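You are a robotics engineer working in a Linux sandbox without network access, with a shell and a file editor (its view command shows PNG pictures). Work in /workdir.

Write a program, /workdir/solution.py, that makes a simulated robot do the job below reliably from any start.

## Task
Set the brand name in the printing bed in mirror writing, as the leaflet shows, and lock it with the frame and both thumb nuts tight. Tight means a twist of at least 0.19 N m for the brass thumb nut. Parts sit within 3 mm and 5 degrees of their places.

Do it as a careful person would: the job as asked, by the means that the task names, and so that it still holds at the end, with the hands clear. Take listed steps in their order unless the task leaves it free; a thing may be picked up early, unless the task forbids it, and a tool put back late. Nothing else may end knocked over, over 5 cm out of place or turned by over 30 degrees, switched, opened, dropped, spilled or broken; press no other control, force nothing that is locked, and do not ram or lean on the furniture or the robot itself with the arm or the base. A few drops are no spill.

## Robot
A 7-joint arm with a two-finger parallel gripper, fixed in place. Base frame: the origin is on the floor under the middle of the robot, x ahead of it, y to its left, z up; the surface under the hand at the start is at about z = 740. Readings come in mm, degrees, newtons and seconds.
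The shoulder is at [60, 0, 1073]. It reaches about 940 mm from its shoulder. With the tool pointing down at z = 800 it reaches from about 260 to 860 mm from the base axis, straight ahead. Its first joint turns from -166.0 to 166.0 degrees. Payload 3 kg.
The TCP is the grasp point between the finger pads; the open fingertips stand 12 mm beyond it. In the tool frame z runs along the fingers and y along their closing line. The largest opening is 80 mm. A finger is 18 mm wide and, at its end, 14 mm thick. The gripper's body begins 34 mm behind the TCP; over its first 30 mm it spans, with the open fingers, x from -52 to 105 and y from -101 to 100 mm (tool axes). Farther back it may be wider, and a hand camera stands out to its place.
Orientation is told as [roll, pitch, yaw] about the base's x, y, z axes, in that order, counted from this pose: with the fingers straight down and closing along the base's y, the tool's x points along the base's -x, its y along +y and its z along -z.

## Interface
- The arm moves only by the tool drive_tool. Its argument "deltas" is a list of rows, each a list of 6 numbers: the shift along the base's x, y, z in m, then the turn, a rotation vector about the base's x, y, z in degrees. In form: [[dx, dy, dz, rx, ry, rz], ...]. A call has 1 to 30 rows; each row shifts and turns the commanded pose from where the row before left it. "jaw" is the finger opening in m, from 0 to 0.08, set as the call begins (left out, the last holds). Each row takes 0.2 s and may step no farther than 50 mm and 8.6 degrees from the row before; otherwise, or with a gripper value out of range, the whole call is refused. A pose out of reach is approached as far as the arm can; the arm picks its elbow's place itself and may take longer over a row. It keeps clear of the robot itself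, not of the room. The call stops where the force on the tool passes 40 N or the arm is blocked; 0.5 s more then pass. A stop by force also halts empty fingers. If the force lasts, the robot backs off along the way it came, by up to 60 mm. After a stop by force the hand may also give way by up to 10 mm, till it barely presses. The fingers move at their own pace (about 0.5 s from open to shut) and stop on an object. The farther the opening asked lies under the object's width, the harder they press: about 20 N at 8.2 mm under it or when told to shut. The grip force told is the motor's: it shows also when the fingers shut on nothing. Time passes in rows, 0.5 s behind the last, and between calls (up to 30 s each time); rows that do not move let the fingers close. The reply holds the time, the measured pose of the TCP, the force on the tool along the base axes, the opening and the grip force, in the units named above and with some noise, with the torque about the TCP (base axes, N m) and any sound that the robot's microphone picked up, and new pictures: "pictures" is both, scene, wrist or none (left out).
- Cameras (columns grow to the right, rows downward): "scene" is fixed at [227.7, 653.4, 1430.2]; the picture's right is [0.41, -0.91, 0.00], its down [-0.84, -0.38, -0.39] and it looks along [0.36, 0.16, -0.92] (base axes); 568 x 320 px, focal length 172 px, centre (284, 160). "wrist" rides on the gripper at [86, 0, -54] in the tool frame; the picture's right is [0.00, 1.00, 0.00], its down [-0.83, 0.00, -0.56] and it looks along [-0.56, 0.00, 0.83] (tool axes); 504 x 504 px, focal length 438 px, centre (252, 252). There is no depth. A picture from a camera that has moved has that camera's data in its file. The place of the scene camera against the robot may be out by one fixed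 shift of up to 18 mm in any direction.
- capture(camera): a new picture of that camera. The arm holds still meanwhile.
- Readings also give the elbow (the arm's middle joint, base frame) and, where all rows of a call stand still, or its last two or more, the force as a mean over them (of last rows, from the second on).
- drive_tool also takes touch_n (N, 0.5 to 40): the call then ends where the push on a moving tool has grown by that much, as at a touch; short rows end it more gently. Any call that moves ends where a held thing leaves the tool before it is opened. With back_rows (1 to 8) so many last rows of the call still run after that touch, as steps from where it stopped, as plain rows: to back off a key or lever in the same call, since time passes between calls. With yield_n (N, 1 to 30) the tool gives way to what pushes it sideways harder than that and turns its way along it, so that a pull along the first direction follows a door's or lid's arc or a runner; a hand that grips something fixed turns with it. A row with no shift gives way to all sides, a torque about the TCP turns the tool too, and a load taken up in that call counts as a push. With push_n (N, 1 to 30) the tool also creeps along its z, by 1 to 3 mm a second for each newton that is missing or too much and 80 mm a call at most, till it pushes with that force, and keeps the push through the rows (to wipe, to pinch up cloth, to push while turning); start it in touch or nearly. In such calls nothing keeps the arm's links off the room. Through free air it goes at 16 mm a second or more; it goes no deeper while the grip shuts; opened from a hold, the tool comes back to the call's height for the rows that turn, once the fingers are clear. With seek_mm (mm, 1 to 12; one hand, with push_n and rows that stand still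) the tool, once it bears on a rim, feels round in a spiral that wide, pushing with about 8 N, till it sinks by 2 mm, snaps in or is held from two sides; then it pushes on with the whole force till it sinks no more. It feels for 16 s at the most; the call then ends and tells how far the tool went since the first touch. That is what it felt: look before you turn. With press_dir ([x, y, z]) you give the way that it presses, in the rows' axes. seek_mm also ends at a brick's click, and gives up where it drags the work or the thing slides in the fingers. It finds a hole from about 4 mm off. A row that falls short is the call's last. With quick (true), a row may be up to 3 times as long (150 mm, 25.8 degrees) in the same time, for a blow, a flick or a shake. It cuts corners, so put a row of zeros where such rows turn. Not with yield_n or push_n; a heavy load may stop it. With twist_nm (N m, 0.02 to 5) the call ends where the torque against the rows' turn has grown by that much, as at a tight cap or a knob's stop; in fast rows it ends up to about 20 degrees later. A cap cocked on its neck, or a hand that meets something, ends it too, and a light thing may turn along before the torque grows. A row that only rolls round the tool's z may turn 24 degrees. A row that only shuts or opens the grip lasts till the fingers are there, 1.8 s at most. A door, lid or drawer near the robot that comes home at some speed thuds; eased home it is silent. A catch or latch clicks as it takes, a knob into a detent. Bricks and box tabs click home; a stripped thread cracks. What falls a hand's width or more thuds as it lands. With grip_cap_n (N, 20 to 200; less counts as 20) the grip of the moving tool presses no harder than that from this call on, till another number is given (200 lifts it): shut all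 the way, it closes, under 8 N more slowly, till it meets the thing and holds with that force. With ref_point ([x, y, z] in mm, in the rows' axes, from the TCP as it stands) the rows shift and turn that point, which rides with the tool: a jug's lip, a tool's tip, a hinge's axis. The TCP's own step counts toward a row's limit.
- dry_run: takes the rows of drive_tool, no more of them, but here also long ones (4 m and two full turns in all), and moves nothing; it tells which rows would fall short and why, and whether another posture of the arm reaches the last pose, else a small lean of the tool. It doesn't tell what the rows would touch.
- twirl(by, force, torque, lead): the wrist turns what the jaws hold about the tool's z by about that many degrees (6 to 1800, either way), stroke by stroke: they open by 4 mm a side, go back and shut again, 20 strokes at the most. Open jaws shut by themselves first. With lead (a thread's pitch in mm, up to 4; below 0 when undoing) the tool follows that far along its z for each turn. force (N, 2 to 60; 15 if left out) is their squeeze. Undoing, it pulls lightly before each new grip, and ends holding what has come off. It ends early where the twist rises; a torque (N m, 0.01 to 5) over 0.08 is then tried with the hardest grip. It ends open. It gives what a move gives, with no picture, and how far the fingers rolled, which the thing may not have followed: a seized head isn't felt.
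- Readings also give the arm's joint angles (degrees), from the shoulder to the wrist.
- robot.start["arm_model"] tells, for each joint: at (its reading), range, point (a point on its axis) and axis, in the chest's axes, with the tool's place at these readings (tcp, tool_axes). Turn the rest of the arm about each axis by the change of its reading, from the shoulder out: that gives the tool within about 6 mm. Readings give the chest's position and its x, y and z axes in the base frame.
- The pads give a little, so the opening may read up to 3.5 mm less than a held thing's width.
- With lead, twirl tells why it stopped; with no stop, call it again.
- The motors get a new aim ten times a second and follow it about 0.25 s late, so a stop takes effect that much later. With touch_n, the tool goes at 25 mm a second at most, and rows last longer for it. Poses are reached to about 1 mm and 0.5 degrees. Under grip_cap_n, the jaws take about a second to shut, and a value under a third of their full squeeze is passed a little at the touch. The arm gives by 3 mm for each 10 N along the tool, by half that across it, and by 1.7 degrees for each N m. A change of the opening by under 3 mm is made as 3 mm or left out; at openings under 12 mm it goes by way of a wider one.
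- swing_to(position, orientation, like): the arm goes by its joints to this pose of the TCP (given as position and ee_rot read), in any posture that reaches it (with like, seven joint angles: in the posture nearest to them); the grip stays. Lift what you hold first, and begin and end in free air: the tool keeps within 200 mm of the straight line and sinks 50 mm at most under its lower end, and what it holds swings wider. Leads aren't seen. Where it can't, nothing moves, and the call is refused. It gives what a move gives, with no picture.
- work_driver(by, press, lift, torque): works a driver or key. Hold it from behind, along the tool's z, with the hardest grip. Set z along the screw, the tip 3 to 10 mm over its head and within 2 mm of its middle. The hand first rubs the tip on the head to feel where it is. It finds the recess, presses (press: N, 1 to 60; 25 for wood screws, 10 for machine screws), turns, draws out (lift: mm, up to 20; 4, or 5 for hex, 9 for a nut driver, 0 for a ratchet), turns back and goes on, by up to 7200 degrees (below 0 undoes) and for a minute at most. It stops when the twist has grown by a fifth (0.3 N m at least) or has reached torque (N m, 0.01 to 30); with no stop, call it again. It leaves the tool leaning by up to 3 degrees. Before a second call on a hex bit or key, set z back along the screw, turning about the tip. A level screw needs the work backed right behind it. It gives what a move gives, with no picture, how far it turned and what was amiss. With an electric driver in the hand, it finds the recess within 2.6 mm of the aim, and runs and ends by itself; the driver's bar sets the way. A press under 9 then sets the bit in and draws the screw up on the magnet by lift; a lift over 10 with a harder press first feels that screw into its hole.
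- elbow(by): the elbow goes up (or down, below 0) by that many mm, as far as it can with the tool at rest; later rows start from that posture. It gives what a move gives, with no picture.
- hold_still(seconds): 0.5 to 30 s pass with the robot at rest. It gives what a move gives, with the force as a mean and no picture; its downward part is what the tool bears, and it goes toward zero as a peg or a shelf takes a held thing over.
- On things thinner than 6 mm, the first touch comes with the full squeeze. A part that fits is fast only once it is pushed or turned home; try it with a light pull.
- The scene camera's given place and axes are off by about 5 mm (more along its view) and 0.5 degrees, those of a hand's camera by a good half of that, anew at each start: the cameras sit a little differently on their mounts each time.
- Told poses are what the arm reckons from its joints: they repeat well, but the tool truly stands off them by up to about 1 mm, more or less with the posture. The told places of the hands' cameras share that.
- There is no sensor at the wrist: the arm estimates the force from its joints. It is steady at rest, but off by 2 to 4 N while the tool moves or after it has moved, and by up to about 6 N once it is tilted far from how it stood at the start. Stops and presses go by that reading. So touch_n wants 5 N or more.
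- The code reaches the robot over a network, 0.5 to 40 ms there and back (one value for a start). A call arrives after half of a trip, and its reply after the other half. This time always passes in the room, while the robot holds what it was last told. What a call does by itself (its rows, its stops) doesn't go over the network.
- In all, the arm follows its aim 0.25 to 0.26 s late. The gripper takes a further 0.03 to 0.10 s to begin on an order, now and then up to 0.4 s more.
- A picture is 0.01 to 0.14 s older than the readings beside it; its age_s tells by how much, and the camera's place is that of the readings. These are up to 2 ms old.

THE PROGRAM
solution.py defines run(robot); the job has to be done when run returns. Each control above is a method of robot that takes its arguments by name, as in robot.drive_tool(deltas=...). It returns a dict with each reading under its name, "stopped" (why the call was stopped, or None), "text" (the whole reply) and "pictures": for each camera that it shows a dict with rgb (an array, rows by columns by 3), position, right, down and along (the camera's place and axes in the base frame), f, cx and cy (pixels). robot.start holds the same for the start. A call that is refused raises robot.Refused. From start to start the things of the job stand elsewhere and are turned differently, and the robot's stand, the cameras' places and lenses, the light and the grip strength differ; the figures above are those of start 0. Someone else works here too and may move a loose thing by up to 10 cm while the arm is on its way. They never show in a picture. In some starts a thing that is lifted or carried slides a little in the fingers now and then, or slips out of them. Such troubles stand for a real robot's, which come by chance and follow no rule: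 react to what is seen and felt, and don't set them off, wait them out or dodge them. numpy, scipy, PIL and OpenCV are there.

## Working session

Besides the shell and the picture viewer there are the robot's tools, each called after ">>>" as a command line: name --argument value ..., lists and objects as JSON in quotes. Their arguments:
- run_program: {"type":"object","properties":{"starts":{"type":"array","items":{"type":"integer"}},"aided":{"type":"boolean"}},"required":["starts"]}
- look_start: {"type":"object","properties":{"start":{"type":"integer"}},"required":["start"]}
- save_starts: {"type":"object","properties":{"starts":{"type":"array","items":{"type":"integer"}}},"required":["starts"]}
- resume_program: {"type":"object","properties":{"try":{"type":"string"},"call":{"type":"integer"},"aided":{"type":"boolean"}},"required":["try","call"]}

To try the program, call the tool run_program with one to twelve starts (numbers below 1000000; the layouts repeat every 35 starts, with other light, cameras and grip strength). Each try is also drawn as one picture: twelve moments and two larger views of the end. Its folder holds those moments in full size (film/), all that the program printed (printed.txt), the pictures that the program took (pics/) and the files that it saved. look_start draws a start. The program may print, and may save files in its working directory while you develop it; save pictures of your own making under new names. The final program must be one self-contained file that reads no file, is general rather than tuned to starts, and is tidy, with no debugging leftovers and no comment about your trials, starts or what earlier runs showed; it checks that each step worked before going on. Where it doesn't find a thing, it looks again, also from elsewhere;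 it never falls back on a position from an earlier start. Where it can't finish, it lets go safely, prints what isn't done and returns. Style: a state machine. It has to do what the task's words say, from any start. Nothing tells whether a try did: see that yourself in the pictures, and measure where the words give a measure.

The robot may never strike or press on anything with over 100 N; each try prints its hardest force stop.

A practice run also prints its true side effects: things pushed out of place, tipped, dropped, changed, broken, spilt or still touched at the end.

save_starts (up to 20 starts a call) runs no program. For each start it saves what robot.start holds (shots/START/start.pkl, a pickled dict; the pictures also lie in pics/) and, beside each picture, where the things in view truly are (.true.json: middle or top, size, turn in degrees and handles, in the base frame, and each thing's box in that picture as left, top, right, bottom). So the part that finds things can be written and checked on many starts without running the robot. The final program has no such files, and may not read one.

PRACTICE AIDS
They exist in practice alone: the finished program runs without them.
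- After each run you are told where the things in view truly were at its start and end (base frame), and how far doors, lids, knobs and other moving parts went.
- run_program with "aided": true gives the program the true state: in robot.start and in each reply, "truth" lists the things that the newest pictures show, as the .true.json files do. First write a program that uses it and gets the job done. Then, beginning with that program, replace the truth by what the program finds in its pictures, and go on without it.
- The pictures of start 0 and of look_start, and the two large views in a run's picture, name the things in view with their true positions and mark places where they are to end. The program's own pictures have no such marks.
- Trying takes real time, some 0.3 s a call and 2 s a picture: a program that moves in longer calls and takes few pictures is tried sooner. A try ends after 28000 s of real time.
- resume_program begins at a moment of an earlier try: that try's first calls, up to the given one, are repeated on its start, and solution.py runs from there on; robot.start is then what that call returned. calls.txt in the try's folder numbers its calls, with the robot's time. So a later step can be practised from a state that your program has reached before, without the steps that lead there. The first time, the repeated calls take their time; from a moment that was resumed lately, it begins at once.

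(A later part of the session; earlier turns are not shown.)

```bash
cd /workdir; cat src/p6_job.py
```

```text
# ---------------------------------------------------------------------------------------------
# The job
# ---------------------------------------------------------------------------------------------

TABLE_HEIGHT = 740.0            # roughly; it is felt once the bed is found
FULL_OPENING = 80.0
TIGHT = 0.19                    # N m
NUT_GRIP = 30.0                 # N; with it the fingers slide at well over that twist
NUT_STROKES = 18
STEPS = (*BRAND, "frame", *NUTS)
TRIES_PER_STEP = 16


class State(enum.Enum):
    FIND_BED = enum.auto()
    FIND_LEAFLET = enum.auto()
    CALIBRATE = enum.auto()
    SURVEY = enum.auto()
    CHOOSE = enum.auto()
    LOCATE = enum.auto()
    SEARCH = enum.auto()
    PICK = enum.auto()
    SHIFT = enum.auto()
    SET = enum.auto()
    TIGHTEN = enum.auto()
    INSPECT = enum.auto()
    RECOVER = enum.auto()
    GIVE_UP = enum.auto()
    WITHDRAW = enum.auto()
    DONE = enum.auto()


class Setback(Exception):
    """A step didn't go as planned; it may be tried again."""


class Job:
    """The state machine. Each state is the method of its name, which gives the next state."""

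    def __init__(self, robot):
        self.robot = robot
        self.arm = Arm(robot)
        self.camera = Camera(robot.start)
        self.scene = Scene(TABLE_HEIGHT)
        self.planner = Planner(self.arm, self.scene)
        self.calibrated = False
        self.part = None            # the name of the part being worked on
        self.grasp = None
        self.held = None            # its pose in the hand frame, while it is held
        self.tries = Counter()
        self.searched = []          # points where it was sought in vain
        self.tight = set()
        self.trouble = None

    def run(self, state=State.FIND_BED):
        while state is not State.DONE:
            try:
                state = getattr(self, state.name.lower())()
            except (Setback, self.robot.Refused) as setback:
                self.trouble = str(setback)
                state = State.DONE if state in (State.GIVE_UP, State.WITHDRAW) else State.RECOVER

    def open_steps(self):
        return [name for name in STEPS
                if name not in self.scene.seated or name in NUTS and name not in self.tight]

    # Moving and looking

    def view(self):
        held = None if self.held is None else apply(self.held, corners(SHAPES[self.part].boxes))
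        return View(self.arm.reading, self.camera, held)

    def travel(self, goal, **options):
        load = [] if self.held is None else [(SHAPES[self.part], self.held)]
        way = self.planner.way(goal, self.arm.opening, load)
        if way is None:
            raise Setback("there is no clear way for the hand")
        if not self.arm.follow(way, **options):
            raise Setback("the arm was stopped on its way")

    def look_at(self, target, distance, yaws, pitches=(20, 10, 0, -10, -20, -30)):
        """A view of the target from the first of these attitudes that has room, or None."""
        points = np.vstack([self.scene.known_points(), self.scene.clutter])
        for pitch, yaw in itertools.product(pitches, yaws):
            hand = pose(yaw=yaw, pitch=pitch)
            hand[:3, 3] = target - apply(hand @ self.camera.mount, [0, -0.05 * distance, distance])
            if (self.arm.reaches(hand, 10, 20) and self.planner.room(hand, points) > 25
                    and gap(finger_boxes(FULL_OPENING), hand, points) > 25
                    and norm(hand[:2, 3] - self.arm.shoulder[:2]) > 240):
                self.travel(hand, picture=True, jaw=FULL_OPENING / 1000)
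                view = self.view()
                if distance > 300:
                    self.arm.unwind()
                return view
        return None

    def views_round(self, place, distance):
        """Views of this place from up to four sides, each taken when it is asked for."""
        target = place[:3, 3] + [0, 0, 15]
        for turn in (0, 155, 80, -70):
            view = self.look_at(target, distance, [self.arm.bearing(target) + turn],
                                (10, 20, 0, -10, -20))
            if view:
                yield view

    def observe(self, views):
        """Notes the frame and the standing parts that the views show; gives their names."""
        scene, fits = self.scene, {}
        blocks = [(letter, found) for view in views
                  for letter, found in find_blocks(view, scene.table)
                  if scene.beside_bed(letter, found.pose, view)]
        for letter, found in sorted(blocks, key=lambda each: each[1].matched):
            if letter not in scene.seated and found.matched > 0.65:
                fits[letter] = found.pose
        nuts = [found for view in views for found in find_nuts(view, scene.table)
                if scene.beside_bed(NUTS[0], found.pose, view)]
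        for found in sorted(nuts, key=lambda each: -each.matched):
            free = [nut for nut in NUTS if nut not in scene.seated and nut not in fits]
            if free and all(apart(found.pose, fits[nut]) > 20 for nut in NUTS if nut in fits):
                fits[min(free, key=lambda nut: apart(scene.loose[nut], found.pose)
                         if nut in scene.loose else 20)] = found.pose
        if "frame" not in scene.seated and (self.part == "frame" or "frame" not in scene.loose):
            found = Fit(None, 0.0, 0.0)
            if "frame" in scene.loose:
                found = fit(views, SHAPES["frame"], scene.loose["frame"], (3, 3, 3, 3, 1, 1))
            for height in (15, 30, 45):
                if found.matched < 0.85:
                    found = best_of([found, *find_frames(views, scene.table + height)])
            if found.matched > 0.6 and found.shown > 0.4:
                fits["frame"] = scene.settled("frame", found.pose)
        scene.loose.update(fits)
        return set(fits)

    def observe_anyhow(self, views, near, reach, searched=()):
        """Notes the part where it doesn't stand on the table; gives whether it was found."""
        name, scene = self.part, self.scene
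        scene.loose.pop(name, None)
        if name != "frame":
            place = Silhouettes(views, SHAPES[name], scene).find(near, reach, searched)
            if place is not None:
                scene.loose[name] = scene.settled(name, place)
        return name in scene.loose

    def bed_from_afar(self, target, yaws):
        """The bed's pose if a view from high over this point shows it, else None."""
        view = self.look_at(target, 470, yaws, (10, 0, -10))
        return view and find_bed(view, self.scene.table, self.scene.bed_shape())

    def follow_bed(self, view):
        """The bed's fit in a view of all of it, in which it may have been moved."""
        scene, shape, guesses = self.scene, self.scene.bed_shape(), [self.scene.bed]
        afresh = find_bed(view, scene.table, shape)
        if afresh is not None and 4 < apart(afresh, scene.bed) < 150:
            guesses.append(scene.stood_up(afresh))
        return best_of(fit([view], shape, guess, (2, 2, 0.1, 0, 0, 1)) for guess in guesses)

    def refit_bed(self, view):
        """The bed's pose as it is seen from close by, where the arm's own errors cancel."""
        scene = self.scene
        found = fit([view], scene.bed_shape(), scene.bed, (1.5, 1.5, 0.1, 0, 0, 0.2))
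        if found.matched < 0.3 and found.shown > 0.1:
            raise Setback("the bed isn't where it was")
        return found.pose

    def refit_held(self, view):
        """Sees how the part lies in the fingers, where it may have slid or swung."""
        shape, spread = SHAPES[self.part], (3, 0.5, 3, 1, 5, 1)
        found = fit_held(view, shape, self.held, spread)
        if found.matched < 0.5:
            guesses = [pose(x, 0, z, 0, pitch) @ self.held for x, z, pitch
                       in itertools.product((-5, 0, 5), (0, -5, -10), (-20, -10, 0, 10, 20))]
            found = best_of(fit_held(view, shape, guess, spread) for guess in guesses)
        if found.matched < 0.4:
            raise Setback(f"the part '{self.part}' isn't seen in the hand")
        self.held = found.pose

    def seen_seated(self, views, name):
        """The part's pose in the bed's frame if the views show it in its seat, else None."""
        scene, seat = self.scene, seats_of(name)[0]
        if name in NUTS:
            fits = [fit(views, NUT, scene.bed @ pose(*seat[:2, 3], z), (0.3, 0.3, 2, 0, 0, 0))
                    for z in (NUT_SEAT, NUT_START)]
            found, within = best_of(fits), (1.5, 1.5, 8.0, 1, 1, 1)
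        elif name in BRAND:
            found = fit(views, FACES[name], scene.bed @ seat, (2, 2, 2, 0, 0, 2))
            within = (2.4, 2.0, 2.4, 1, 1, 4.0)
        elif any(looks_framed(view, scene.bed) for view in views):
            found = fit(views, SHAPES[name].behind(scene.seated_boxes(seat, without=name)),
                        scene.bed @ seat, (2, 2, 2, 2, 0.5, 0.5))
            within = (2.4, 2.0, 1.8, 4.0, 1.0, 2.0)
        else:
            return None
        place = inv(scene.bed) @ found.pose
        place[2, 3] = max(place[2, 3], seat[2, 3] - 1.0)    # nothing can sit deeper than its seat
        seated = found.matched > 0.55 and (abs(step_between(seat, place)) < within).all()
        return place if seated else None

    # Gripping

    def plan_grasp(self):
        """Chooses the grasp for the part as it lies; gives its cost."""
        name, place = self.part, self.scene.loose[self.part]
        self.grasp, cost = self.planner.best_grasp(name, place, self.planner.grasps(name, place))
        return cost

    def holds(self):
        return self.grasp.width - 5.0 < self.arm.opening < self.grasp.opening - JAW_PLAY + 2.5

    def lift(self, **options):
        """Raises the held part to the height at which it is carried."""
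        arm, shape = self.arm, SHAPES[self.part]
        bottom = lowest(shape.boxes, arm.aim @ self.held) - self.scene.table
        rise = max(carry_height(shape) + 2 - bottom, 20.0)
        return arm.move(raised(arm.aim, rise), step=15.0, **options)

    def let_go(self):
        """Opens the fingers and draws them out."""
        self.held = None
        self.arm.set_jaw(self.grasp.opening)
        self.arm.feel(self.arm.aim @ pose(z=12), 10.0)
        self.arm.move(self.arm.aim @ pose(z=HOVER - 12), step=20.0)

    # States

    def find_bed(self):
        """Looks round from high up; a second view tells the bed from its picture in the leaflet."""
        arm, scene = self.arm, self.scene
        self.tries["bed"] += 1
        if self.tries["bed"] > TRIES_PER_STEP:
            return State.GIVE_UP
        arm.move(raised(arm.aim, max(0.0, scene.table + 350 - arm.aim[2, 3])))
        first = arm.bearing(arm.aim[:3, 3])
        bearings = sorted(first + np.arange(-105, 106, 35),
                          key=lambda bearing: abs(bearing - first) + abs(bearing) / 10)
        for radius, bearing in itertools.product((560, 720, 420), bearings):
            target = apply(pose(*arm.shoulder[:2], scene.table, bearing), [radius, 0, 0])
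            bed = self.bed_from_afar(target, [bearing])
            if bed is not None:
                again = self.bed_from_afar(bed[:3, 3], [yaw_of(bed) + 90, bearing])
                if again is not None and apart(bed, again) < 25:
                    scene.bed = scene.stood_up(again)
                    return State.INSPECT if self.calibrated else State.FIND_LEAFLET
        raise Setback("the printing bed wasn't found")

    def find_leaflet(self):
        """Finds the leaflet that stands behind the bed, so as to keep clear of it."""
        scene = self.scene
        for distance, x in itertools.product((520, 430), (0, 120, -120)):
            view = self.look_at(apply(scene.bed, [x, 260, 80]), distance, [yaw_of(scene.bed) + 90],
                                (-10, -20))
            scene.leaflet = view and find_leaflet(view, scene.bed)
            if scene.leaflet is not None:
                break
        return State.CALIBRATE

    def calibrate(self):
        """Finds the camera's mount from views of the bed, and feels the bed's height."""
        scene, arm = self.scene, self.arm
        views = [self.look_at(apply(scene.bed, [0, 0, BED_TOP]), 330, [yaw_of(scene.bed) + turn],
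                              (10, 0, -10)) for turn in (20, 100, 180)]
        views = [view for view in views if view]
        found = calibrate(views, scene.bed, 4.0) if views else None
        if found is None or found.matched < 0.5:
            raise Setback("the views of the bed don't agree")
        scene.bed = found.pose
        on_top = scene.bed @ pose(POCKET_LENGTH / 2 + 16, 0, BED_TOP + FINGER_TIP, 180)
        self.travel(raised(on_top, 45), jaw=0.0)
        if arm.feel(raised(on_top, 10)) or not arm.feel(raised(on_top, -10), 5.0, step=0.7):
            raise Setback("the bed's top wasn't felt where it was seen")
        scene.table = scene.bed[2, 3] = arm.hand[2, 3] - FINGER_TIP - BED_TOP
        for x in (60, -100):
            self.travel(scene.bed @ pose(x, 0, 100, 180))
            arm.set_jaw(FULL_OPENING, picture=True)
            views.append(self.view())
        found = calibrate(views, scene.bed, 0.0)
        if found.matched < 0.5:
            raise Setback("the views of the bed don't agree")
        scene.bed, self.calibrated = found.pose, True
        return State.SURVEY

    def survey(self):
        """Looks over the table round the bed, along two rows and from two sides."""
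        views = []
        for y, xs, turn in ((110, range(300, -501, -160), 155), (-70, range(-500, 301, 160), 0)):
            for x in xs:
                target = apply(self.scene.bed, [x, y, 15])
                views.append(self.look_at(target, 400, [self.arm.bearing(target) + turn]))
        views = [view for view in views if view]
        if self.part not in self.observe(views) and self.part is not None:
            self.observe_anyhow(views, apply(self.scene.bed, [-100, 0, 0]), 560, self.searched)
        self.scene.carve(views)
        return State.CHOOSE

    def choose(self):
        """Takes up the first open step; what comes after a letter must be off the bed for it."""
        scene = self.scene
        if not self.open_steps():
            return State.WITHDRAW
        name = self.open_steps()[0]
        for later in STEPS[STEPS.index(name) + 1:] if name in BRAND else ():
            if later in scene.seated:
                scene.unseat(later)
            if later in scene.loose and scene.on_bed(later):
                name = later
        self.part = name
        self.tries[name] += 1
        if self.tries[name] > TRIES_PER_STEP:
            return State.GIVE_UP
        if name in scene.seated:
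            return State.TIGHTEN
        if name not in scene.loose:
            self.tries[name] += 2
            self.trouble = f"the part '{name}' wasn't found"
            return State.SURVEY
        return State.LOCATE if scene.stands(scene.loose[name]) else State.SEARCH

    def locate(self):
        """Looks at the part, from further sides while it isn't seen or is hard to get at."""
        name, scene, seen = self.part, self.scene, False
        for view in self.views_round(scene.loose[name], 380 if name == "frame" else 280):
            seen |= name in self.observe([view])
            if seen:
                scene.carve([view])
                if self.plan_grasp() < 30:
                    break
        return State.PICK if seen else State.SEARCH

    def search(self):
        """Looks from all sides for a part that may have fallen, and may lie anyhow."""
        name, scene = self.part, self.scene
        near = scene.loose[name][:3, 3]
        views = list(self.views_round(scene.loose[name], 380 if name == "frame" else 340))
        seen = name in self.observe(views) and fit(
            views, SHAPES[name], scene.loose[name], (1, 1, 0.1, 0, 0, 1)).matched > 0.5
        if not seen and not self.observe_anyhow(views, near, 180):
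            self.searched.append(near)
            return State.CHOOSE
        self.searched.clear()
        scene.carve(views)
        if seen and scene.stands(scene.loose[name]):
            return State.INSPECT
        self.plan_grasp()
        return State.PICK

    def pick(self):
        """Comes down on the part by feel, grips and lifts it."""
        name, scene, arm, grasp = self.part, self.scene, self.arm, self.grasp
        if grasp is None:
            raise Setback(f"the part '{name}' can't be reached")
        place = scene.loose[name]
        self.planner.tried.append(place @ grasp.hand)
        self.travel(place @ grasp.hand @ pose(z=HOVER), picture=True, jaw=grasp.opening / 1000)
        if grasp.sets or name == "frame" or scene.stands(place):
            spread = np.array([2, 2, 1, 1, 0.3, 0.5] if name == "frame" else [2, 2, 1, 1, 1, 2.0])
            if scene.stands(place):
                spread[2:5] = 0.1, 0, 0
            place, matched, _ = fit([self.view()], SHAPES[name], place, spread)
            if matched < 0.5:
                raise Setback(f"the part '{name}' isn't where it was")
        hand = place @ grasp.hand
        arm.move(hand @ pose(z=HOVER - 10))
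        touched = arm.feel(hand @ pose(z=-grasp.sink))
        if step_between(hand, arm.hand)[2] > 2.5:
            aside = (grasp.opening + FINGER_THICKNESS) / 2
            self.planner.met += [apply(arm.hand, [0, y, 1 - FINGER_TIP]) for y in (-aside, aside)]
            raise Setback(f"the hand met something over the part '{name}'")
        if touched or grasp.sink:
            arm.move(arm.aim @ pose(z=step_between(arm.aim, arm.hand)[2] + 0.6))
        arm.set_jaw(0.0)
        if not self.holds():
            raise Setback(f"the part '{name}' wasn't gripped")
        x, _, z, _, pitch, _ = step_between(arm.hand, hand)
        self.held = pose(x, 0, z, 0, pitch) @ inv(squared(name, grasp.hand))
        sets = grasp.sets and not scene.on_bed(name)
        scene.take(name)
        if not self.lift(picture=sets):
            raise Setback(f"the part '{name}' wasn't lifted")
        if not sets:
            return State.SHIFT
        self.refit_held(self.view())
        return State.SET

    def shift(self):
        """Puts the part down, as upright as may be, where it can be taken afresh."""
        name, scene, arm = self.part, self.scene, self.arm
        places = self.planner.free_place(name, self.held, self.grasp.opening)
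        if places is None:
            raise Setback(f"there is no free place for the part '{name}'")
        hand = places[0] @ inv(self.held)
        self.planner.tried.append(hand)
        self.travel(raised(hand, carry_height(SHAPES[name])))
        if not any(arm.feel(raised(hand, -depth)) for depth in (6, 20)) or arm.empty:
            raise Setback(f"the part '{name}' wasn't put down")
        scene.loose[name] = places[1]
        self.let_go()
        return State.INSPECT

    def set(self):
        """Lowers the part into its seat by feel, swaying it where it catches."""
        name, scene, arm = self.part, self.scene, self.arm
        seat = self.planner.seat_for(name, self.held)
        if seat is None:
            return State.SHIFT
        mouth, home, sway = ENTRIES[name]
        last_in_row = name in BRAND[1:] and STEPS[STEPS.index(name) + 1] not in scene.seated
        aside = pose(x=-3.0 if last_in_row else 0.0)
        over_seat = raised(scene.bed @ aside @ seat, carry_height(SHAPES[name]) - seat[2, 3])
        self.travel(over_seat @ inv(self.held), picture=True)
        view = self.view()
        self.refit_held(view)
        if self.planner.seat_for(name, self.held) is None:
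            return State.SHIFT
        bed = scene.bed if name == "frame" else self.refit_bed(view)
        hand = bed @ seat @ inv(self.held)
        clearance = mouth + 2 - seat[2, 3]
        if arm.feel(raised(bed @ aside @ seat, clearance) @ inv(self.held)):
            raise Setback(f"the part '{name}' met something over its seat")
        arm.settle(raised(hand, clearance), self.held[:3, 3])
        for attempt in range(4):
            if attempt:
                arm.jiggle(sway, 6.0)
            arm.feel(raised(arm.aim, hand[2, 3] - 3 - arm.aim[2, 3]))
            short = (arm.hand @ self.held)[2, 3] - scene.table - home
            if short < 1.8 or not self.holds():
                break
        if short >= 1.8 or name in NUTS and short < -3.0 or not self.holds():
            raise Setback(f"the part '{name}' didn't go into its seat")
        scene.seat(name)
        self.planner.tried.clear()
        self.planner.met.clear()
        if name in NUTS:
            self.tight.discard(name)
            return State.TIGHTEN
        self.let_go()
        return State.INSPECT

    def tighten(self):
        """Screws the nut down until the fingers slide on it, and measures the twist it stands."""
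        name, scene, arm = self.part, self.scene, self.arm
        opening = 2 * NUT_RADIUS + JAW_PLAY
        self.grasp = Grasp(pose(z=FINGER_TIP + 4), 2 * NUT_RADIUS, opening, 0, True)
        grip = scene.bed @ self.planner.seat_for(name, inv(self.grasp.hand)) @ self.grasp.hand
        if self.held is None:
            self.travel(raised(grip, HOVER), jaw=opening / 1000)
            if arm.feel(grip):
                raise Setback(f"the hand met something over the {name}")
        self.held, self.trouble = None, f"the {name} didn't get tight"
        slides = []
        for _ in range(NUT_STROKES):
            arm.set_jaw(0.0, grip_cap_n=NUT_GRIP)
            if not self.holds():
                break
            slides.append(arm.stroke(end=110))
            arm.set_jaw(opening)
            arm.roll_to(-130)
            arm.move(pose(*grip[:3, 3], yaw_of(arm.aim)))
            if sum(slides[-4:]) >= 3 and max(arm.twist(opening) for _ in range(12)) >= TIGHT:
                self.tight.add(name)
                break
        self.let_go()
        return State.INSPECT

    def inspect(self):
        """Looks at what has been set from two sides or more; what is amiss is an open step again.

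        Once a nut is on, the parts under it stay as they were seen.
        """
        scene, views = self.scene, []
        scene.presume_seated()
        amiss = [nut for nut in NUTS if nut in scene.seated] or list(scene.seated)
        for turn in (90, 170, 20, 130):
            view = self.look_at(apply(scene.bed, [0, 0, BED_TOP]), 330, [yaw_of(scene.bed) + turn],
                                (5, 15, -10, -20))
            bed = view and self.follow_bed(view)
            if bed is None or bed.matched < 0.5:
                continue
            if not views or apart(bed.pose, scene.bed) > 4:
                scene.bed, views = bed.pose, []
            view.hand = scene.bed @ inv(bed.pose) @ view.hand
            views.append(view)
            for name in amiss.copy() if len(views) > 1 else ():
                place = self.seen_seated(views, name)
                if place is not None:
                    amiss.remove(name)
                    if name in NUTS and place[2, 3] > NUT_SEAT + 1.5:
                        self.tight.discard(name)
            if not amiss:
                break
        if len(views) < (2 if amiss else 1):
            return State.FIND_BED
        scene.carve(views)
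        for name in amiss:
            self.trouble = f"the part '{name}' isn't in its seat"
            scene.unseat(name)
        return State.CHOOSE

    def recover(self):
        """Gets the hand clear after a setback, and sees what it still holds."""
        name, scene, arm = self.part, self.scene, self.arm
        self.tries[name] += 1
        if self.tries[name] > TRIES_PER_STEP:
            return State.GIVE_UP
        arm.follow([arm.aim] * 2)
        if self.held is not None and arm.empty:
            scene.loose[name], self.held = scene.stood_up(arm.hand @ self.held), None
            scene.presume_seated()
        if self.held is not None:
            self.lift(touch_n=15.0)
            again = self.grasp.sets and self.holds() and self.tries[name] % 3 == 2
            return State.SET if again else State.SHIFT
        arm.set_jaw(min(FULL_OPENING, arm.opening + JAW_PLAY))
        arm.feel(arm.aim @ pose(z=max(0.0, scene.table + 90 - arm.aim[2, 3])), 15.0)
        if arm.spare_bend(arm.aim) < 15:
            arm.move(pose(*arm.aim[:3, 3], yaw_of(arm.aim)))
        if not self.calibrated:
            return State.FIND_BED
        return State.SEARCH if name in scene.loose else State.INSPECT

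    def give_up(self):
        """Sets down what is held, and tells what isn't done."""
        print(f"Not done: {', '.join(self.open_steps())}. Last trouble: {self.trouble}.")
        if self.held is not None:
            drop = lowest(SHAPES[self.part].boxes, self.arm.hand @ self.held) - self.scene.table
            self.arm.feel(raised(self.arm.aim, -drop - 5))
            self.let_go()
        return State.WITHDRAW

    def withdraw(self):
        self.arm.move(raised(self.arm.aim, max(0.0, self.scene.table + 220 - self.arm.aim[2, 3])))
        return State.DONE


def run(robot):
    Job(robot).run()
```

```bash
cd /workdir; cat src/p5*.py
```

```text
# ---------------------------------------------------------------------------------------------
# What stands on the table, and room for the hand
# ---------------------------------------------------------------------------------------------

HAND_BOXES = [box(46, 101, 34, 100, x=6), box(34, 24, 34, 100, x=-74),
              box(52, 52, 100, 160), box(75, 75, 160, 290)]
WRIST_RADIUS = 65.0
UPRIGHT = 8.0                   # a part that leans less counts as upright


def filled(boxes, spacing=(5.0, 5.0, 10.0)):
    """A grid of points through each of the boxes."""
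    grids = [np.meshgrid(*(np.linspace(a, b, int(np.ceil((b - a) / step)) + 1)
                           for a, b, step in zip(low, high, spacing))) for low, high in boxes]
    return np.vstack([np.stack(grid, -1).reshape(-1, 3) for grid in grids])


def gap(boxes, place, points, enough=30.0):
    """The least distance from the points to the boxes at this pose, up to what is enough."""
    local = apply(inv(place), points)
    local = local[((local > np.min(boxes, (0, 1)) - enough)
                   & (local < np.max(boxes, (0, 1)) + enough)).all(1)]
    return min(norm(local - np.clip(local, low, high), axis=1).min(initial=enough)
               for low, high in boxes)


def lowest(boxes, place):
    return apply(place, corners(boxes))[:, 2].min()


def rests(name):
    """The directions in a part that may point up as it lies on the table, each with its cost."""
    sideways = []
    if name in BRAND:
        slope = (FOOT_LENGTH - BODY_LENGTH) / 2 / (BODY_TOP - FOOT_TOP)
        sideways = [(1, 0, 0), (-1, 0, 0), (0, 1, -slope), (0, -1, -slope)]
    elif name in NUTS:
        sideways = [(x, y, 0) for x, y in circle(1.0)]
    return [(UP, 0.0), *((unit(np.array(up)), 45.0) for up in sideways), (-UP, 90.0)]


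def laid(name, place, up, level):
    """The part's pose on this level once it has turned so that this direction of it points up."""
    shape, direction = SHAPES[name], place[:3, :3] @ up
    axis = unit(np.cross(direction, UP) + [1e-9, 0, 0])
    turned = nudge([0, 0, 0, *(axis * np.degrees(np.arccos(np.clip(direction[2], -1, 1))))]) @ place
    turned[:3, 3] += apply(place, shape.balance) - apply(turned, shape.balance)
    return raised(turned, level - apply(turned, shape.outline)[:, 2].min())


class Scene:
    """The poses of the known things, and the space that other things may take up."""

    LEVELS = np.arange(4.0, 125.0, 10.0)

    def __init__(self, table):
        self.table = table
        self.bed = self.leaflet = None
        self.loose = {}             # parts, in the base frame
        self.seated = {}            # parts, in the bed's frame
        self.feet = np.empty((0, 3))    # points where things have stood on the table
        self.cells = self.votes = None
        self.clutter = np.empty((0, 3))

    def things(self, without=None):
        things = [(BED, self.bed), (LEAFLET, self.leaflet)]
        things += [(SHAPES[name], place) for name, place in self.loose.items() if name != without]
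        things += [(SHAPES[name], self.bed @ place) for name, place in self.seated.items()]
        return [(shape, place) for shape, place in things if place is not None]

    def seated_boxes(self, place=np.eye(4), without=None):
        """The bulk of the seated parts, in a frame that has this pose in the bed's."""
        return [bounds(apply(inv(place) @ seat, part)) for name, seat in self.seated.items()
                if name != without for part in SHAPES[name].boxes]

    def bed_shape(self):
        return BED.behind(self.seated_boxes())

    def stands(self, place):
        """Whether a part at this pose stands upright on the table."""
        return tilt_of(place) < UPRIGHT and abs(place[2, 3] - self.table) < 2.5

    def stood_up(self, place):
        return pose(*place[:2, 3], self.table, yaw_of(place))

    def settled(self, name, place):
        """The part's pose as it was seen, but squarely on the table if it lies there."""
        up = max((up for up, _ in rests(name)), key=lambda up: up @ place[2, :3])
        square = laid(name, place, up, self.table)
        near = norm(turn_between(place, square)) < UPRIGHT and abs(square - place)[2, 3] < 2.5
        return square if near else place

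    def beside_bed(self, name, place, view):
        """Whether the view can show the part standing here, neither in the bed nor behind it."""
        top = apply(inv(self.bed) @ place, SHAPES[name].boxes[-1][1] * UP)
        eye = apply(inv(self.bed), view.eye[:3, 3])
        return ((abs(top[0]) > BED_LENGTH / 2 + 3 or abs(top[1]) > BED_WIDTH / 2 + 3)
                and not hidden_by([*BED.boxes, *self.seated_boxes()], top[None], eye)[0])

    def on_bed(self, name):
        """Whether some of this loose part lies in or over the bed."""
        x, y, _ = apply(inv(self.bed) @ self.loose[name], filled(SHAPES[name].boxes)).T
        return ((abs(x) < BED_LENGTH / 2) & (abs(y) < POCKET_WIDTH / 2)).any()

    def take(self, name):
        """Notes that the part is lifted; the table is bare where it stood."""
        place = self.loose.pop(name)
        if self.stands(place):
            half = SHAPES[name].outline.max(0)[:2] + 18.0
            under = (abs(apply(inv(place), self.cells[0])[..., :2]) < half).all(-1)
            self.votes[0][under & (self.votes[0] <= 0)] = -100

    def seat(self, name):
        self.loose.pop(name, None)
        self.seated[name] = seats_of(name)[0]

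    def presume_seated(self):
        """Counts the parts that lie at their seats as seated, till an inspection tells better."""
        for name, place in list(self.loose.items()):
            if apart(place, self.bed @ seats_of(name)[0]) < 10:
                self.seat(name)

    def unseat(self, name):
        self.loose[name] = self.bed @ self.seated.pop(name)

    def known_points(self, without=None):
        return np.vstack([np.empty((0, 3))] + [apply(place, filled(shape.boxes))
                                               for shape, place in self.things(without)])

    def carve(self, views):
        """Narrows down the space of the unknown things by further views."""
        if self.cells is None:
            steps = np.arange(-700.0, 701.0, 5.0)
            grid = np.meshgrid(steps, self.LEVELS, steps, indexing="xy")
            self.cells = self.bed[:3, 3] + np.stack([grid[0], grid[2], grid[1]], -1)
            self.votes = np.zeros(self.cells.shape[:-1])
        feet = np.vstack([apply(place, corners(shape.boxes)) for shape, place in self.things()])
        self.feet = np.vstack([self.feet, feet[feet[:, 2] < self.table + 10]])
        for view in views:
            votes = clutter_votes(view, self.things())
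            self.votes += [sample(votes, view.project(level), cv2.INTER_NEAREST)
                           for level in self.cells]
        taken = self.votes > 1.2
        for under, over in zip(taken, taken[1:]):
            over &= cv2.dilate(under.astype(np.uint8), np.ones((3, 3))) > 0
        self.clutter = self.cells[taken]

    def seen_bare(self, points):
        """Whether the bare table has been seen at all of these points."""
        return (sample(self.votes[0], (points - self.cells[0, 0, 0])[:, 1::-1] / 5.0,
                       cv2.INTER_NEAREST) < -50).all()


# ---------------------------------------------------------------------------------------------
# Planning grasps and ways
# ---------------------------------------------------------------------------------------------

# The hand's pose in the part's frame, the width gripped, the opening to come with, how much deeper
# the fingers should get if they can, and whether the part can be set into the bed with this grasp.
Grasp = namedtuple("Grasp", "hand width opening sink sets")

# The directions in a part that point up as it is let go, and once it has come to rest.
Landing = namedtuple("Landing", "cost release rest")

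JAW_PLAY = 12.0                 # how much wider than a part the fingers open
HOVER = 70.0
MOST_TILT = 55.0
PAD = filled([box(FINGER_HALF_WIDTH - 1, 0, 1 - FINGER_TIP, 7)], (2.0, 1.0, 2.0))

# For each part: the height in the bed's frame where it may first catch, the height where the
# hand can let go of it, and how far it is swayed in x, y and yaw to get it down.
ENTRIES = {**dict.fromkeys(BRAND, (BED_TOP, POCKET_FLOOR + 4, (0.3, 1.2, 1.0))),
           "frame": (POCKET_FLOOR + GLYPH_TOP, FRAME_SEAT + 4, (1.0, 1.2, 0.6)),
           **dict.fromkeys(NUTS, (STUD_TOP + 1, NUT_START, (1.5, 1.5, 0.0)))}


def carry_height(shape=None):
    """How high over the table a part is carried; the frame's ends dip if it tips a little."""
    return 74.0 if shape is SHAPES["frame"] else 60.0


def setting_grasps(name):
    """The grasps from straight above that can set a part into the bed, each with its cost."""
    def grasp(hand, width, sink=0):
        return Grasp(hand, width, width + JAW_PLAY, sink, True)

    if name in BRAND:
        aside = max(0.0, FINGER_HALF_WIDTH + 2.5 - WIDTH[name] / 2)
        for flip, yaw in itertools.product((0, 180) if name in SYMMETRIC else (0,), (180, 0)):
            yield grasp(pose(yaw=flip) @ pose(-aside, 0, 27, yaw), BODY_LENGTH), 0 if yaw else 4
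    elif name in NUTS:
        for yaw in range(0, 360, 20):
            yield grasp(pose(0, 0, FINGER_TIP + 2, yaw), 2 * NUT_RADIUS), 0
    else:
        for yaw, x in itertools.product((0, 180), (-16, -28, 0, 14)):
            yield grasp(pose(yaw=yaw) @ pose(x, 0, FINGER_TIP + 1), FRAME_WIDTH, 4), abs(x + 16) / 5


def pinches(faces, heights):
    """Hand poses all round the closing line, with the width met and the share of pad on it.

    Each pair of faces is told by its half breadth, bottom, top and width; the widest comes first.
    """
    for pitch, height, back in itertools.product(np.arange(0, 360, 7.5), heights, (3, 7, 12, 17)):
        hand = pose(z=height, pitch=pitch) @ pose(z=back)
        x, _, z = apply(hand, PAD).T
        for half, bottom, top, width in faces:
            inside = np.min([half - abs(x), z - bottom, top - z], 0)
            if inside.max() > -2.5:
                if (inside > 0).mean() >= 0.2:
                    yield hand, width, (inside > 0).mean()
                break


def moving_grasps(name, upright):
    """The grasps from any side that serve to move or to turn a part, each with its cost."""
    if name == "frame":
        plate = (FRAME_LENGTH - WINDOW_LENGTH) / 2
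        for yaw, side, pitch in itertools.product((90, 270), (-1, 1), range(-40, 41, 10)):
            tips = pose(side * (FRAME_LENGTH - plate) / 2, 0, 1, yaw, pitch)
            hand = tips @ pose(z=FINGER_TIP + FINGER_HALF_WIDTH * abs(np.tan(np.radians(pitch))))
            yield Grasp(hand, plate, plate + JAW_PLAY, 7, False), 20 + abs(pitch) / 4
        return
    # Each entry holds the turns of the closing line, the faces that it meets, and heights on them.
    endwise = [pose(z=SHAPES[name].outline[:, 2].max() / 2, roll=roll) for roll in (-90, 90)]
    if name in NUTS:
        ways = [([pose(yaw=yaw) for yaw in range(0, 360, 15)],
                 [(6, NUT_COLLAR, NUT_HEIGHT, 2 * NUT_RADIUS)], (6, 9)),
                (endwise, [(COLLAR_RADIUS, -COLLAR_RADIUS, COLLAR_RADIUS, NUT_HEIGHT)], (0,))]
    else:
        half = WIDTH[name] / 2
        ways = [([pose(), pose(yaw=180)],
                 [(half, 0, FOOT_TOP, FOOT_LENGTH), (half, 0, BODY_TOP, BODY_LENGTH)], (6, 21, 25)),
                ([pose(yaw=90), pose(yaw=270)],
                 [(BODY_LENGTH / 2, 0, BODY_TOP, 2 * half)], (10, 20)),
                (endwise, [(half - 2, -14, 14, GLYPH_TOP)], (-7, 0, 7))]
    for turns, faces, heights in ways:
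        for hand, width, share in pinches(faces, heights):
            # A block far away is taken askew if need be; it turns straight as the fingers shut.
            loosely = upright and name in BRAND and 20 < tilt_of(hand) < 50
            for turn, askew in itertools.product(turns, (0, -12, 12, -24, 24) if loosely else (0,)):
                opening = width + JAW_PLAY + 0.75 * abs(askew)
                yield (Grasp(pose(yaw=askew) @ turn @ hand, width, opening, 0, False),
                       20 + 20 * max(0.0, 0.6 - share) + abs(askew) / 2)


def squared(name, hand):
    """The hand's pose in a part's frame once the shut fingers have turned the part straight."""
    askew = (np.degrees(np.arctan2(hand[1, 1], hand[0, 1])) + 45) % 90 - 45
    return pose(yaw=-askew) @ hand if name in BRAND and abs(hand[2, 1]) < 0.5 else hand


def over_table(hand, opening, ups, levels):
    """Whether the hand is clear of a table, for one or several upward directions and levels."""
    fingers, body = ((apply(hand, corners(boxes)) @ ups.T).min(0)
                     for boxes in (finger_boxes(opening), HAND_BOXES))
    return ((ups @ hand[:3, 2] >= np.cos(np.radians(MOST_TILT)))
            & (fingers > levels - 1.0) & (body > levels + 3.0))


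def landing(name, hand, opening):
    """How to let go of a part so that it comes to lie as near to upright as the hand allows."""
    shape, leans = SHAPES[name], np.arange(0.0, 70.0, 2.0)
    best = Landing(200.0, hand[:3, 2], UP)
    for rest, cost in rests(name):
        if cost < best.cost and rest @ hand[:3, 2] > -0.5:
            across = unit(np.cross(np.cross(rest, hand[:3, 2] + [1e-6, 2e-6, 3e-6]), rest))
            ups = np.c_[np.cos(np.radians(leans)), np.sin(np.radians(leans))] @ [rest, across]
            levels = (shape.outline @ ups.T).min(0)
            falls_back = np.logical_and.accumulate(np.diff(ups @ shape.balance - levels) > 0)
            usable = np.flatnonzero(over_table(hand, opening, ups, levels)[:-3] & falls_back[2:])
            if len(usable) and cost + max(0.0, leans[usable[0]] - 6) < best.cost:
                best = Landing(cost + max(0.0, leans[usable[0]] - 6), ups[usable[0]], rest)
    return best


def seats_of(name):
    """The poses in the bed's frame that a part may end in."""
    if name in BRAND:
        index = BRAND.index(name)
        spare = POCKET_LENGTH - sum(WIDTH.values())
        x = (POCKET_LENGTH / 2 - sum(WIDTH[letter] for letter in BRAND[:index]) - WIDTH[name] / 2
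             - spare * (0.2 + 0.075 * index))
        return [pose(x, 0, POCKET_FLOOR, yaw) for yaw in ((0, 180) if name in SYMMETRIC else (0,))]
    if name in NUTS:
        x = STUD_X if name == NUTS[0] else -STUD_X
        return [pose(x, 0, NUT_SEAT, yaw) for yaw in range(0, 360, 20)]
    return [pose(0, 0, FRAME_SEAT, yaw) for yaw in (0, 180)]


class Planner:
    def __init__(self, arm, scene):
        self.arm, self.scene = arm, scene
        self.tried = []             # poses to take or to put down a part; none is tried thrice
        self.met = []               # points where a finger may have met something unseen

    def room(self, hand, points):
        """The room that the hand's body and the wrist have at this pose."""
        wrist = self.arm.wrist(hand)
        return min(gap(HAND_BOXES, hand, points), wrist[2] - self.scene.table - WRIST_RADIUS,
                   norm(points - wrist, axis=1).min(initial=1000) - WRIST_RADIUS)

    def feasible(self, hand, spare_reach=3.0):
        """Whether the arm gets there; leaning sideways, the last joint needs more to spare."""
        sideways = abs(hand[:3, 2] @ pose(yaw=self.arm.bearing(hand[:3, 3]))[:3, 1])
        return (self.arm.reaches(hand, spare_reach, 12 + 100 * max(0.0, sideways - 0.3))
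                and sum(apart(hand, other) < 12 and norm(step_between(hand, other)) < 12
                        for other in self.tried) < 2)

    def seat_for(self, name, held):
        """The seat that the part can be set into, held like this, or None; best mid-range."""
        if name in NUTS and (norm(held[:2, 3]) > 2.0 or tilt_of(held) > 3.0):
            return None
        # The fingers mustn't stand out over the letter before.
        most_aside = WIDTH[name] / 2 - FINGER_HALF_WIDTH + 1 if name in BRAND[1:] else np.inf
        seats = [seat for seat in seats_of(name)
                 if (seat @ inv(held))[0, 3] - seat[0, 3] < most_aside
                 and self.arm.reaches(self.scene.bed @ seat @ inv(held), spare_roll=20)]
        return max(seats, default=None,
                   key=lambda seat: self.arm.spare_roll(self.scene.bed @ seat @ inv(held)))

    def grasps(self, name, place):
        """The grasps that the table allows for a part that lies like this, each with its cost."""
        table, upright = self.scene.table, name == "frame" or tilt_of(place) < UPRIGHT
        options = [*moving_grasps(name, upright), *(setting_grasps(name) if upright else ())]
        for grasp, cost in options:
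            hand = place @ grasp.hand
            if (abs(hand[2, 1]) < 0.5 and over_table(hand, grasp.opening, UP, table)
                    and (not grasp.sets or self.seat_for(name, inv(grasp.hand)) is not None)):
                cost += 2 * max(0.0, table + 2 - lowest(finger_boxes(grasp.opening), hand))
                if not grasp.sets:
                    cost += landing(name, squared(name, grasp.hand), grasp.opening).cost
                yield grasp, cost + tilt_of(hand) / 4

    def best_grasp(self, name, place, grasps):
        """The best of these grasps for the part at this pose, and its cost; or None."""
        scene, options = self.scene, []
        for grasp, cost in grasps:
            hand = place @ grasp.hand
            if self.feasible(hand):
                cost += max(0.0, 15 - self.arm.spare_reach(hand))
                cost += norm(turn_between(self.arm.aim, hand)) / 100
                options.append((cost, len(options), grasp))
        best, least, known = None, 250.0, scene.known_points(without=name)
        unknown = np.vstack([scene.clutter, *self.met])
        for cost, _, grasp in sorted(options):
            hands = [place @ grasp.hand @ pose(z=back) for back in (0, HOVER / 2)]
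            for points, weight in ((known, 1.0), (unknown, 0.4)):
                if cost < least:
                    body = min(self.room(hand, points) for hand in hands)
                    fingers = min(gap(finger_boxes(grasp.opening), hand, points) for hand in hands)
                    cost += weight * (300 * max(0.0, 1 - body / 10) ** 2
                                      + 60 * max(0.0, 1 - fingers / 4) ** 2 + 100 * (fingers == 0))
            if cost < least:
                best, least = grasp, cost
        return best, least

    def free_place(self, name, held, opening):
        """Where to let go of the held part so that it can be taken afresh from the bare table.

        Gives its pose as it is let go and its pose at rest, or None.
        """
        scene, shape, now = self.scene, SHAPES[name], self.arm.aim @ held
        points = np.vstack([scene.known_points(without=name), scene.clutter])
        _, release, rest = landing(name, inv(held), opening)
        release = laid(name, np.eye(4), release, 0.0)
        rest = laid(name, release, rest, 0.0)
        grasps = list(self.grasps(name, raised(rest, scene.table)))
        least = min((cost for _, cost in grasps), default=0.0)
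        low, high = bounds(apply(release, shape.outline))
        first, last = bounds(apply(inv(scene.bed), scene.feet))
        inset = min(high[0] - low[0], 100.0) / 2 + 10
        xs, ys = (np.arange(first[axis] + inset, last[axis] - inset, 20) for axis in (0, 1))
        spots = [scene.bed @ pose(x, y, 0, yaw)
                 for x, y, yaw in itertools.product(xs, ys, range(0, 360, 20))]
        spots.sort(key=lambda spot: apart(spot, now) + norm(turn_between(now, spot @ release)) / 2)
        for margin, slack in ((25.0, 10), (12.0, 10), (4.0, 10), (4.0, 60)):
            ground = filled([[(*low[:2] - margin, 0), (*high[:2] + margin, 0)]])
            good = [(grasp, cost) for grasp, cost in grasps if cost < least + slack]
            for spot in spots:
                hand = spot @ release @ inv(held)
                if (scene.seen_bare(apply(spot, ground))
                        and self.feasible(hand, 10) and self.arm.spare_bend(hand) > 20
                        and self.arm.reaches(raised(spot, 25), 30, -90)
                        and gap(shape.boxes, spot @ release, points) > margin
                        and all(self.room(hand @ pose(z=back), points) > 10 for back in (0, HOVER))
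                        and gap(finger_boxes(opening), hand, points) > 8
                        and self.best_grasp(name, spot @ rest, good)[1] < least + slack):
                    return spot @ release, spot @ rest
        return None

    def way(self, goal, opening, load):
        """Poses up, round the robot at the least clear height, and down; or None.

        The load lists what the hand holds, as (shape, pose in the hand frame).
        """
        arm, scene = self.arm, self.scene
        points = np.vstack([scene.known_points(), scene.clutter])
        fingers, shoulder = finger_boxes(opening), pose(*arm.shoulder)
        sweep = arm.bearing(goal[:3, 3]) - arm.bearing(arm.aim[:3, 3])

        def clear(hand):
            bulks = [(fingers, hand, carry_height())]
            bulks += [(shape.boxes, hand @ held, carry_height(shape)) for shape, held in load]
            return (arm.spare_reach(hand) > 2 and arm.spare_bend(hand) > 3
                    and lowest(HAND_BOXES, hand) > scene.table + 40 and self.room(hand, points) > 12
                    and all(lowest(boxes, place) > scene.table + height - 5
                            and gap(boxes, place, points) > 5 for boxes, place, height in bulks))

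        def drawn_in(hand, by):
            return nudge([*(-by * pose(yaw=arm.bearing(hand[:3, 3]))[:3, 0]), 0, 0, 0]) @ hand

        for lift, inward in sorted(itertools.product(range(0, 300, 15), (0, 60, 130, -120)),
                                   key=lambda each: each[0] + abs(each[1]) / 2):
            height = min(arm.aim[2, 3], goal[2, 3]) + lift
            first, last = (raised(end, max(0.0, height - end[2, 3])) for end in (arm.aim, goal))
            stops = [first, drawn_in(first, inward), drawn_in(last, inward), last]
            if abs(sweep) > 90:
                stops.insert(2, shoulder @ pose(yaw=sweep / 2) @ inv(shoulder) @ stops[1])
            across = [hand for leg in zip(stops, stops[1:]) for hand in arm.line(*leg, 20, 7.5)]
            if all(clear(hand) for hand in across):
                stops = [arm.aim, *stops, goal]
                return [hand for leg in zip(stops, stops[1:])
                        for hand in arm.line(*leg, 25.0 if load else 40.0)]
        return None
```

```bash
cd /workdir; cat src/p4*.py
```

```text
# ---------------------------------------------------------------------------------------------
# The arm
# ---------------------------------------------------------------------------------------------

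class Arm:
    """Drives the hand through poses, and keeps track of the pose that was commanded last."""

    ROWS_PER_CALL = 30
    MOST_BEARING = 115.0        # farther round to the left, the arm meets the robot's body

    def __init__(self, robot):
        self.robot = robot
        self.reading = robot.start
        self.aim = self.hand
        model = robot.start["arm_model"]
        joints, tcp = np.array(model["point"]), np.array(model["tcp"])
        self.shoulder = joints[1] + robot.start["chest position"]
        self.upper_arm, self.forearm = norm(joints[3] - joints[1]), norm(joints[5] - joints[3])
        self.forearm_skew = np.arccos(abs(unit(joints[5] - joints[3]) @ model["axis"][4]))
        self.least_bend = model["range"][5][0]
        self.tool_length = abs((tcp - joints[5]) @ model["axis"][6])
        self.wrist_offset = np.sqrt(norm(tcp - joints[5]) ** 2 - self.tool_length ** 2)
        self.roll_middle, self.roll_range = np.mean(model["range"][6]), np.ptp(model["range"][6])

    @property
    def hand(self):
        return hand_pose(self.reading)

    @property
    def opening(self):
        return self.reading["grip_width"]

    @property
    def empty(self):
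        """Whether the fingers have shut on nothing."""
        return self.opening < 5.0

    def bearing(self, point):
        return np.degrees(np.arctan2(point[1] - self.shoulder[1], point[0] - self.shoulder[0]))

    def wrist(self, hand):
        """Where the wrist joint is at this pose, with the elbow up."""
        toward = apply(inv(hand), self.shoulder)[:2]
        return apply(hand, [*(self.wrist_offset * toward / norm(toward)), self.tool_length])

    def spare_reach(self, hand):
        """How much farther the arm could stretch at this pose."""
        return self.upper_arm + self.forearm - norm(self.wrist(hand) - self.shoulder)

    def spare_bend(self, hand):
        """How much farther the wrist could bend outward at this pose, with the elbow up."""
        wrist = self.wrist(hand)
        way, length = wrist - self.shoulder, norm(wrist - self.shoulder)
        cosine = (length + (self.forearm ** 2 - self.upper_arm ** 2) / length) / (2 * self.forearm)
        dip = np.arccos(np.clip(cosine, -1, 1)) - np.arcsin(way[2] / length) + self.forearm_skew
        x, _, z = pose(yaw=-self.bearing(wrist))[:3, :3] @ hand[:3, 2]
        return np.degrees(np.arctan2(z, -x) - dip) - self.least_bend

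    def spare_roll(self, hand):
        """How much farther the last joint could turn at this pose, with the elbow up."""
        x, y, _ = -apply(inv(hand), self.shoulder)
        return self.roll_range / 2 - abs(wrap(np.degrees(np.arctan2(y, x)) - self.roll_middle))

    def reaches(self, hand, spare_reach=3.0, spare_roll=12.0):
        return (self.spare_reach(hand) > spare_reach and self.spare_roll(hand) > spare_roll
                and self.spare_bend(hand) > 8.0 and self.bearing(hand[:3, 3]) < self.MOST_BEARING)

    def line(self, start, goal, step=40.0, turn_step=7.5):
        """Poses from start to goal, turning the way round that the last joint allows."""
        yaws, leans = [], []
        for end in (start, goal):
            middle = self.bearing(end[:3, 3]) - self.roll_middle
            yaws.append(middle + wrap(yaw_of(end) - middle))
            leans.append(pose(yaw=-yaws[-1]) @ end)
        shift, turn, lean = goal[:3, 3] - start[:3, 3], yaws[1] - yaws[0], turn_between(*leans)
        count = int(max(norm(shift) / step, np.hypot(turn, norm(lean)) / turn_step)) + 1
        poses = []
        for share in np.arange(1, count + 1) / count:
            here = pose(yaw=yaws[0] + share * turn) @ nudge([0, 0, 0, *(share * lean)]) @ leans[0]
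            here[:3, 3] = start[:3, 3] + share * shift
            poses.append(here)
        return poses

    def follow(self, poses, picture=False, **options):
        """Drives through the poses; gives whether the hand got to the last one unstopped."""
        poses = list(poses)
        if picture:
            poses += poses[-1:]
        while poses:
            batch, poses = poses[:self.ROWS_PER_CALL], poses[self.ROWS_PER_CALL:]
            way = [self.aim] + batch
            rows = [[*((second[:3, 3] - first[:3, 3]) / 1000), *turn_between(first, second)]
                    for first, second in zip(way, batch)]
            if picture and not poses:
                options["pictures"] = "wrist"
            self.reading = self.robot.drive_tool(deltas=np.array(rows).tolist(), **options)
            miss = step_between(batch[-1], self.hand)
            if self.reading["stopped"] or norm(miss[:3]) > 4.0 or norm(miss[3:]) > 2.5:
                self.aim = self.hand
                return False
            self.aim = batch[-1]
        # The joints stick a little, so the aim is reckoned halfway to where the hand is.
        self.aim = self.aim @ nudge(miss / 2)
        return True

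    def move(self, goal, step=40.0, **options):
        return self.follow(self.line(self.aim, goal, step), **options)

    def unwind(self):
        """Swings the arm back if elbow or wrist have drifted aside; the hand has to be high up."""
        angles, bearing = self.reading["joint angles"], self.bearing(self.aim[:3, 3])
        if abs(angles[2]) > 15 or abs(angles[4]) > 90:
            bend = self.least_bend + self.spare_bend(self.aim)
            roll = self.roll_middle + wrap(bearing - yaw_of(self.aim) - self.roll_middle)
            with contextlib.suppress(self.robot.Refused):
                self.reading = self.robot.swing_to(
                    position=self.reading["position"], orientation=self.reading["ee_rot"],
                    like=np.array([bearing, 0, 0, angles[3], 0, bend, roll]).tolist())
                self.aim = self.hand

    def settle(self, goal, point):
        """Corrects the hand's pose until this point of the hand frame is level with its goal."""
        for _ in range(8):
            self.move(goal)
            if (norm((apply(self.hand, point) - apply(goal, point))[:2]) < 0.3
                    and abs(turn_between(self.hand, goal)[2]) < 0.3):
                break

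    def feel(self, goal, force=7.0, step=2.0):
        """Moves ever more slowly to the goal; gives whether something was touched on the way."""
        poses = self.line(self.aim, goal, step)
        return not self.follow(poses[1:-6:2] + poses[-6:], touch_n=force)

    def jiggle(self, sway, force):
        """Presses down lightly while the hand sways by this much in x, y and yaw."""
        turns = np.radians(np.arange(0, 721, 45))
        middle = self.aim
        self.follow([middle @ pose(sway[0] * np.sin(turn / 2), sway[1] * np.sin(turn), 0,
                                   sway[2] * np.sin(1.5 * turn)) for turn in turns], push_n=force)
        self.aim = raised(middle, self.hand[2, 3] - middle[2, 3])

    def set_jaw(self, opening, **options):
        """Opens or shuts the fingers, and once more if a jolt has halted them."""
        any(self.follow([self.aim], jaw=opening / 1000, **options) for _ in range(2))

    def roll(self, by):
        """Turns the hand about its own axis, which the arm does in long rows."""
        turns = np.linspace(0, by, int(abs(by) / 23) + 2)[1:]
        return self.follow([self.aim @ pose(yaw=turn) for turn in turns])

    def roll_to(self, angle):
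        """Turns the last joint to this angle from the middle of its range."""
        return self.roll(self.reading["joint angles"][6] - self.roll_middle - angle)

    def stroke(self, end):
        """Screws on what the fingers hold; gives whether they slid, which its knurls betray."""
        self.move(raised(self.aim, -0.7 * THREAD_PITCH))
        self.roll_to(end)
        openings = [self.opening]
        for _ in range(2):
            self.roll(-10)
            openings.append(self.opening)
        return np.ptp(openings) > 0.15

    def twist(self, opening):
        """Grips and screws on a little; gives the torque that goes as the fingers open again."""
        self.set_jaw(0.0)
        self.roll(-5)
        loaded = self.reading["moment"][2]
        self.set_jaw(opening)
        return loaded - self.reading["moment"][2]
```

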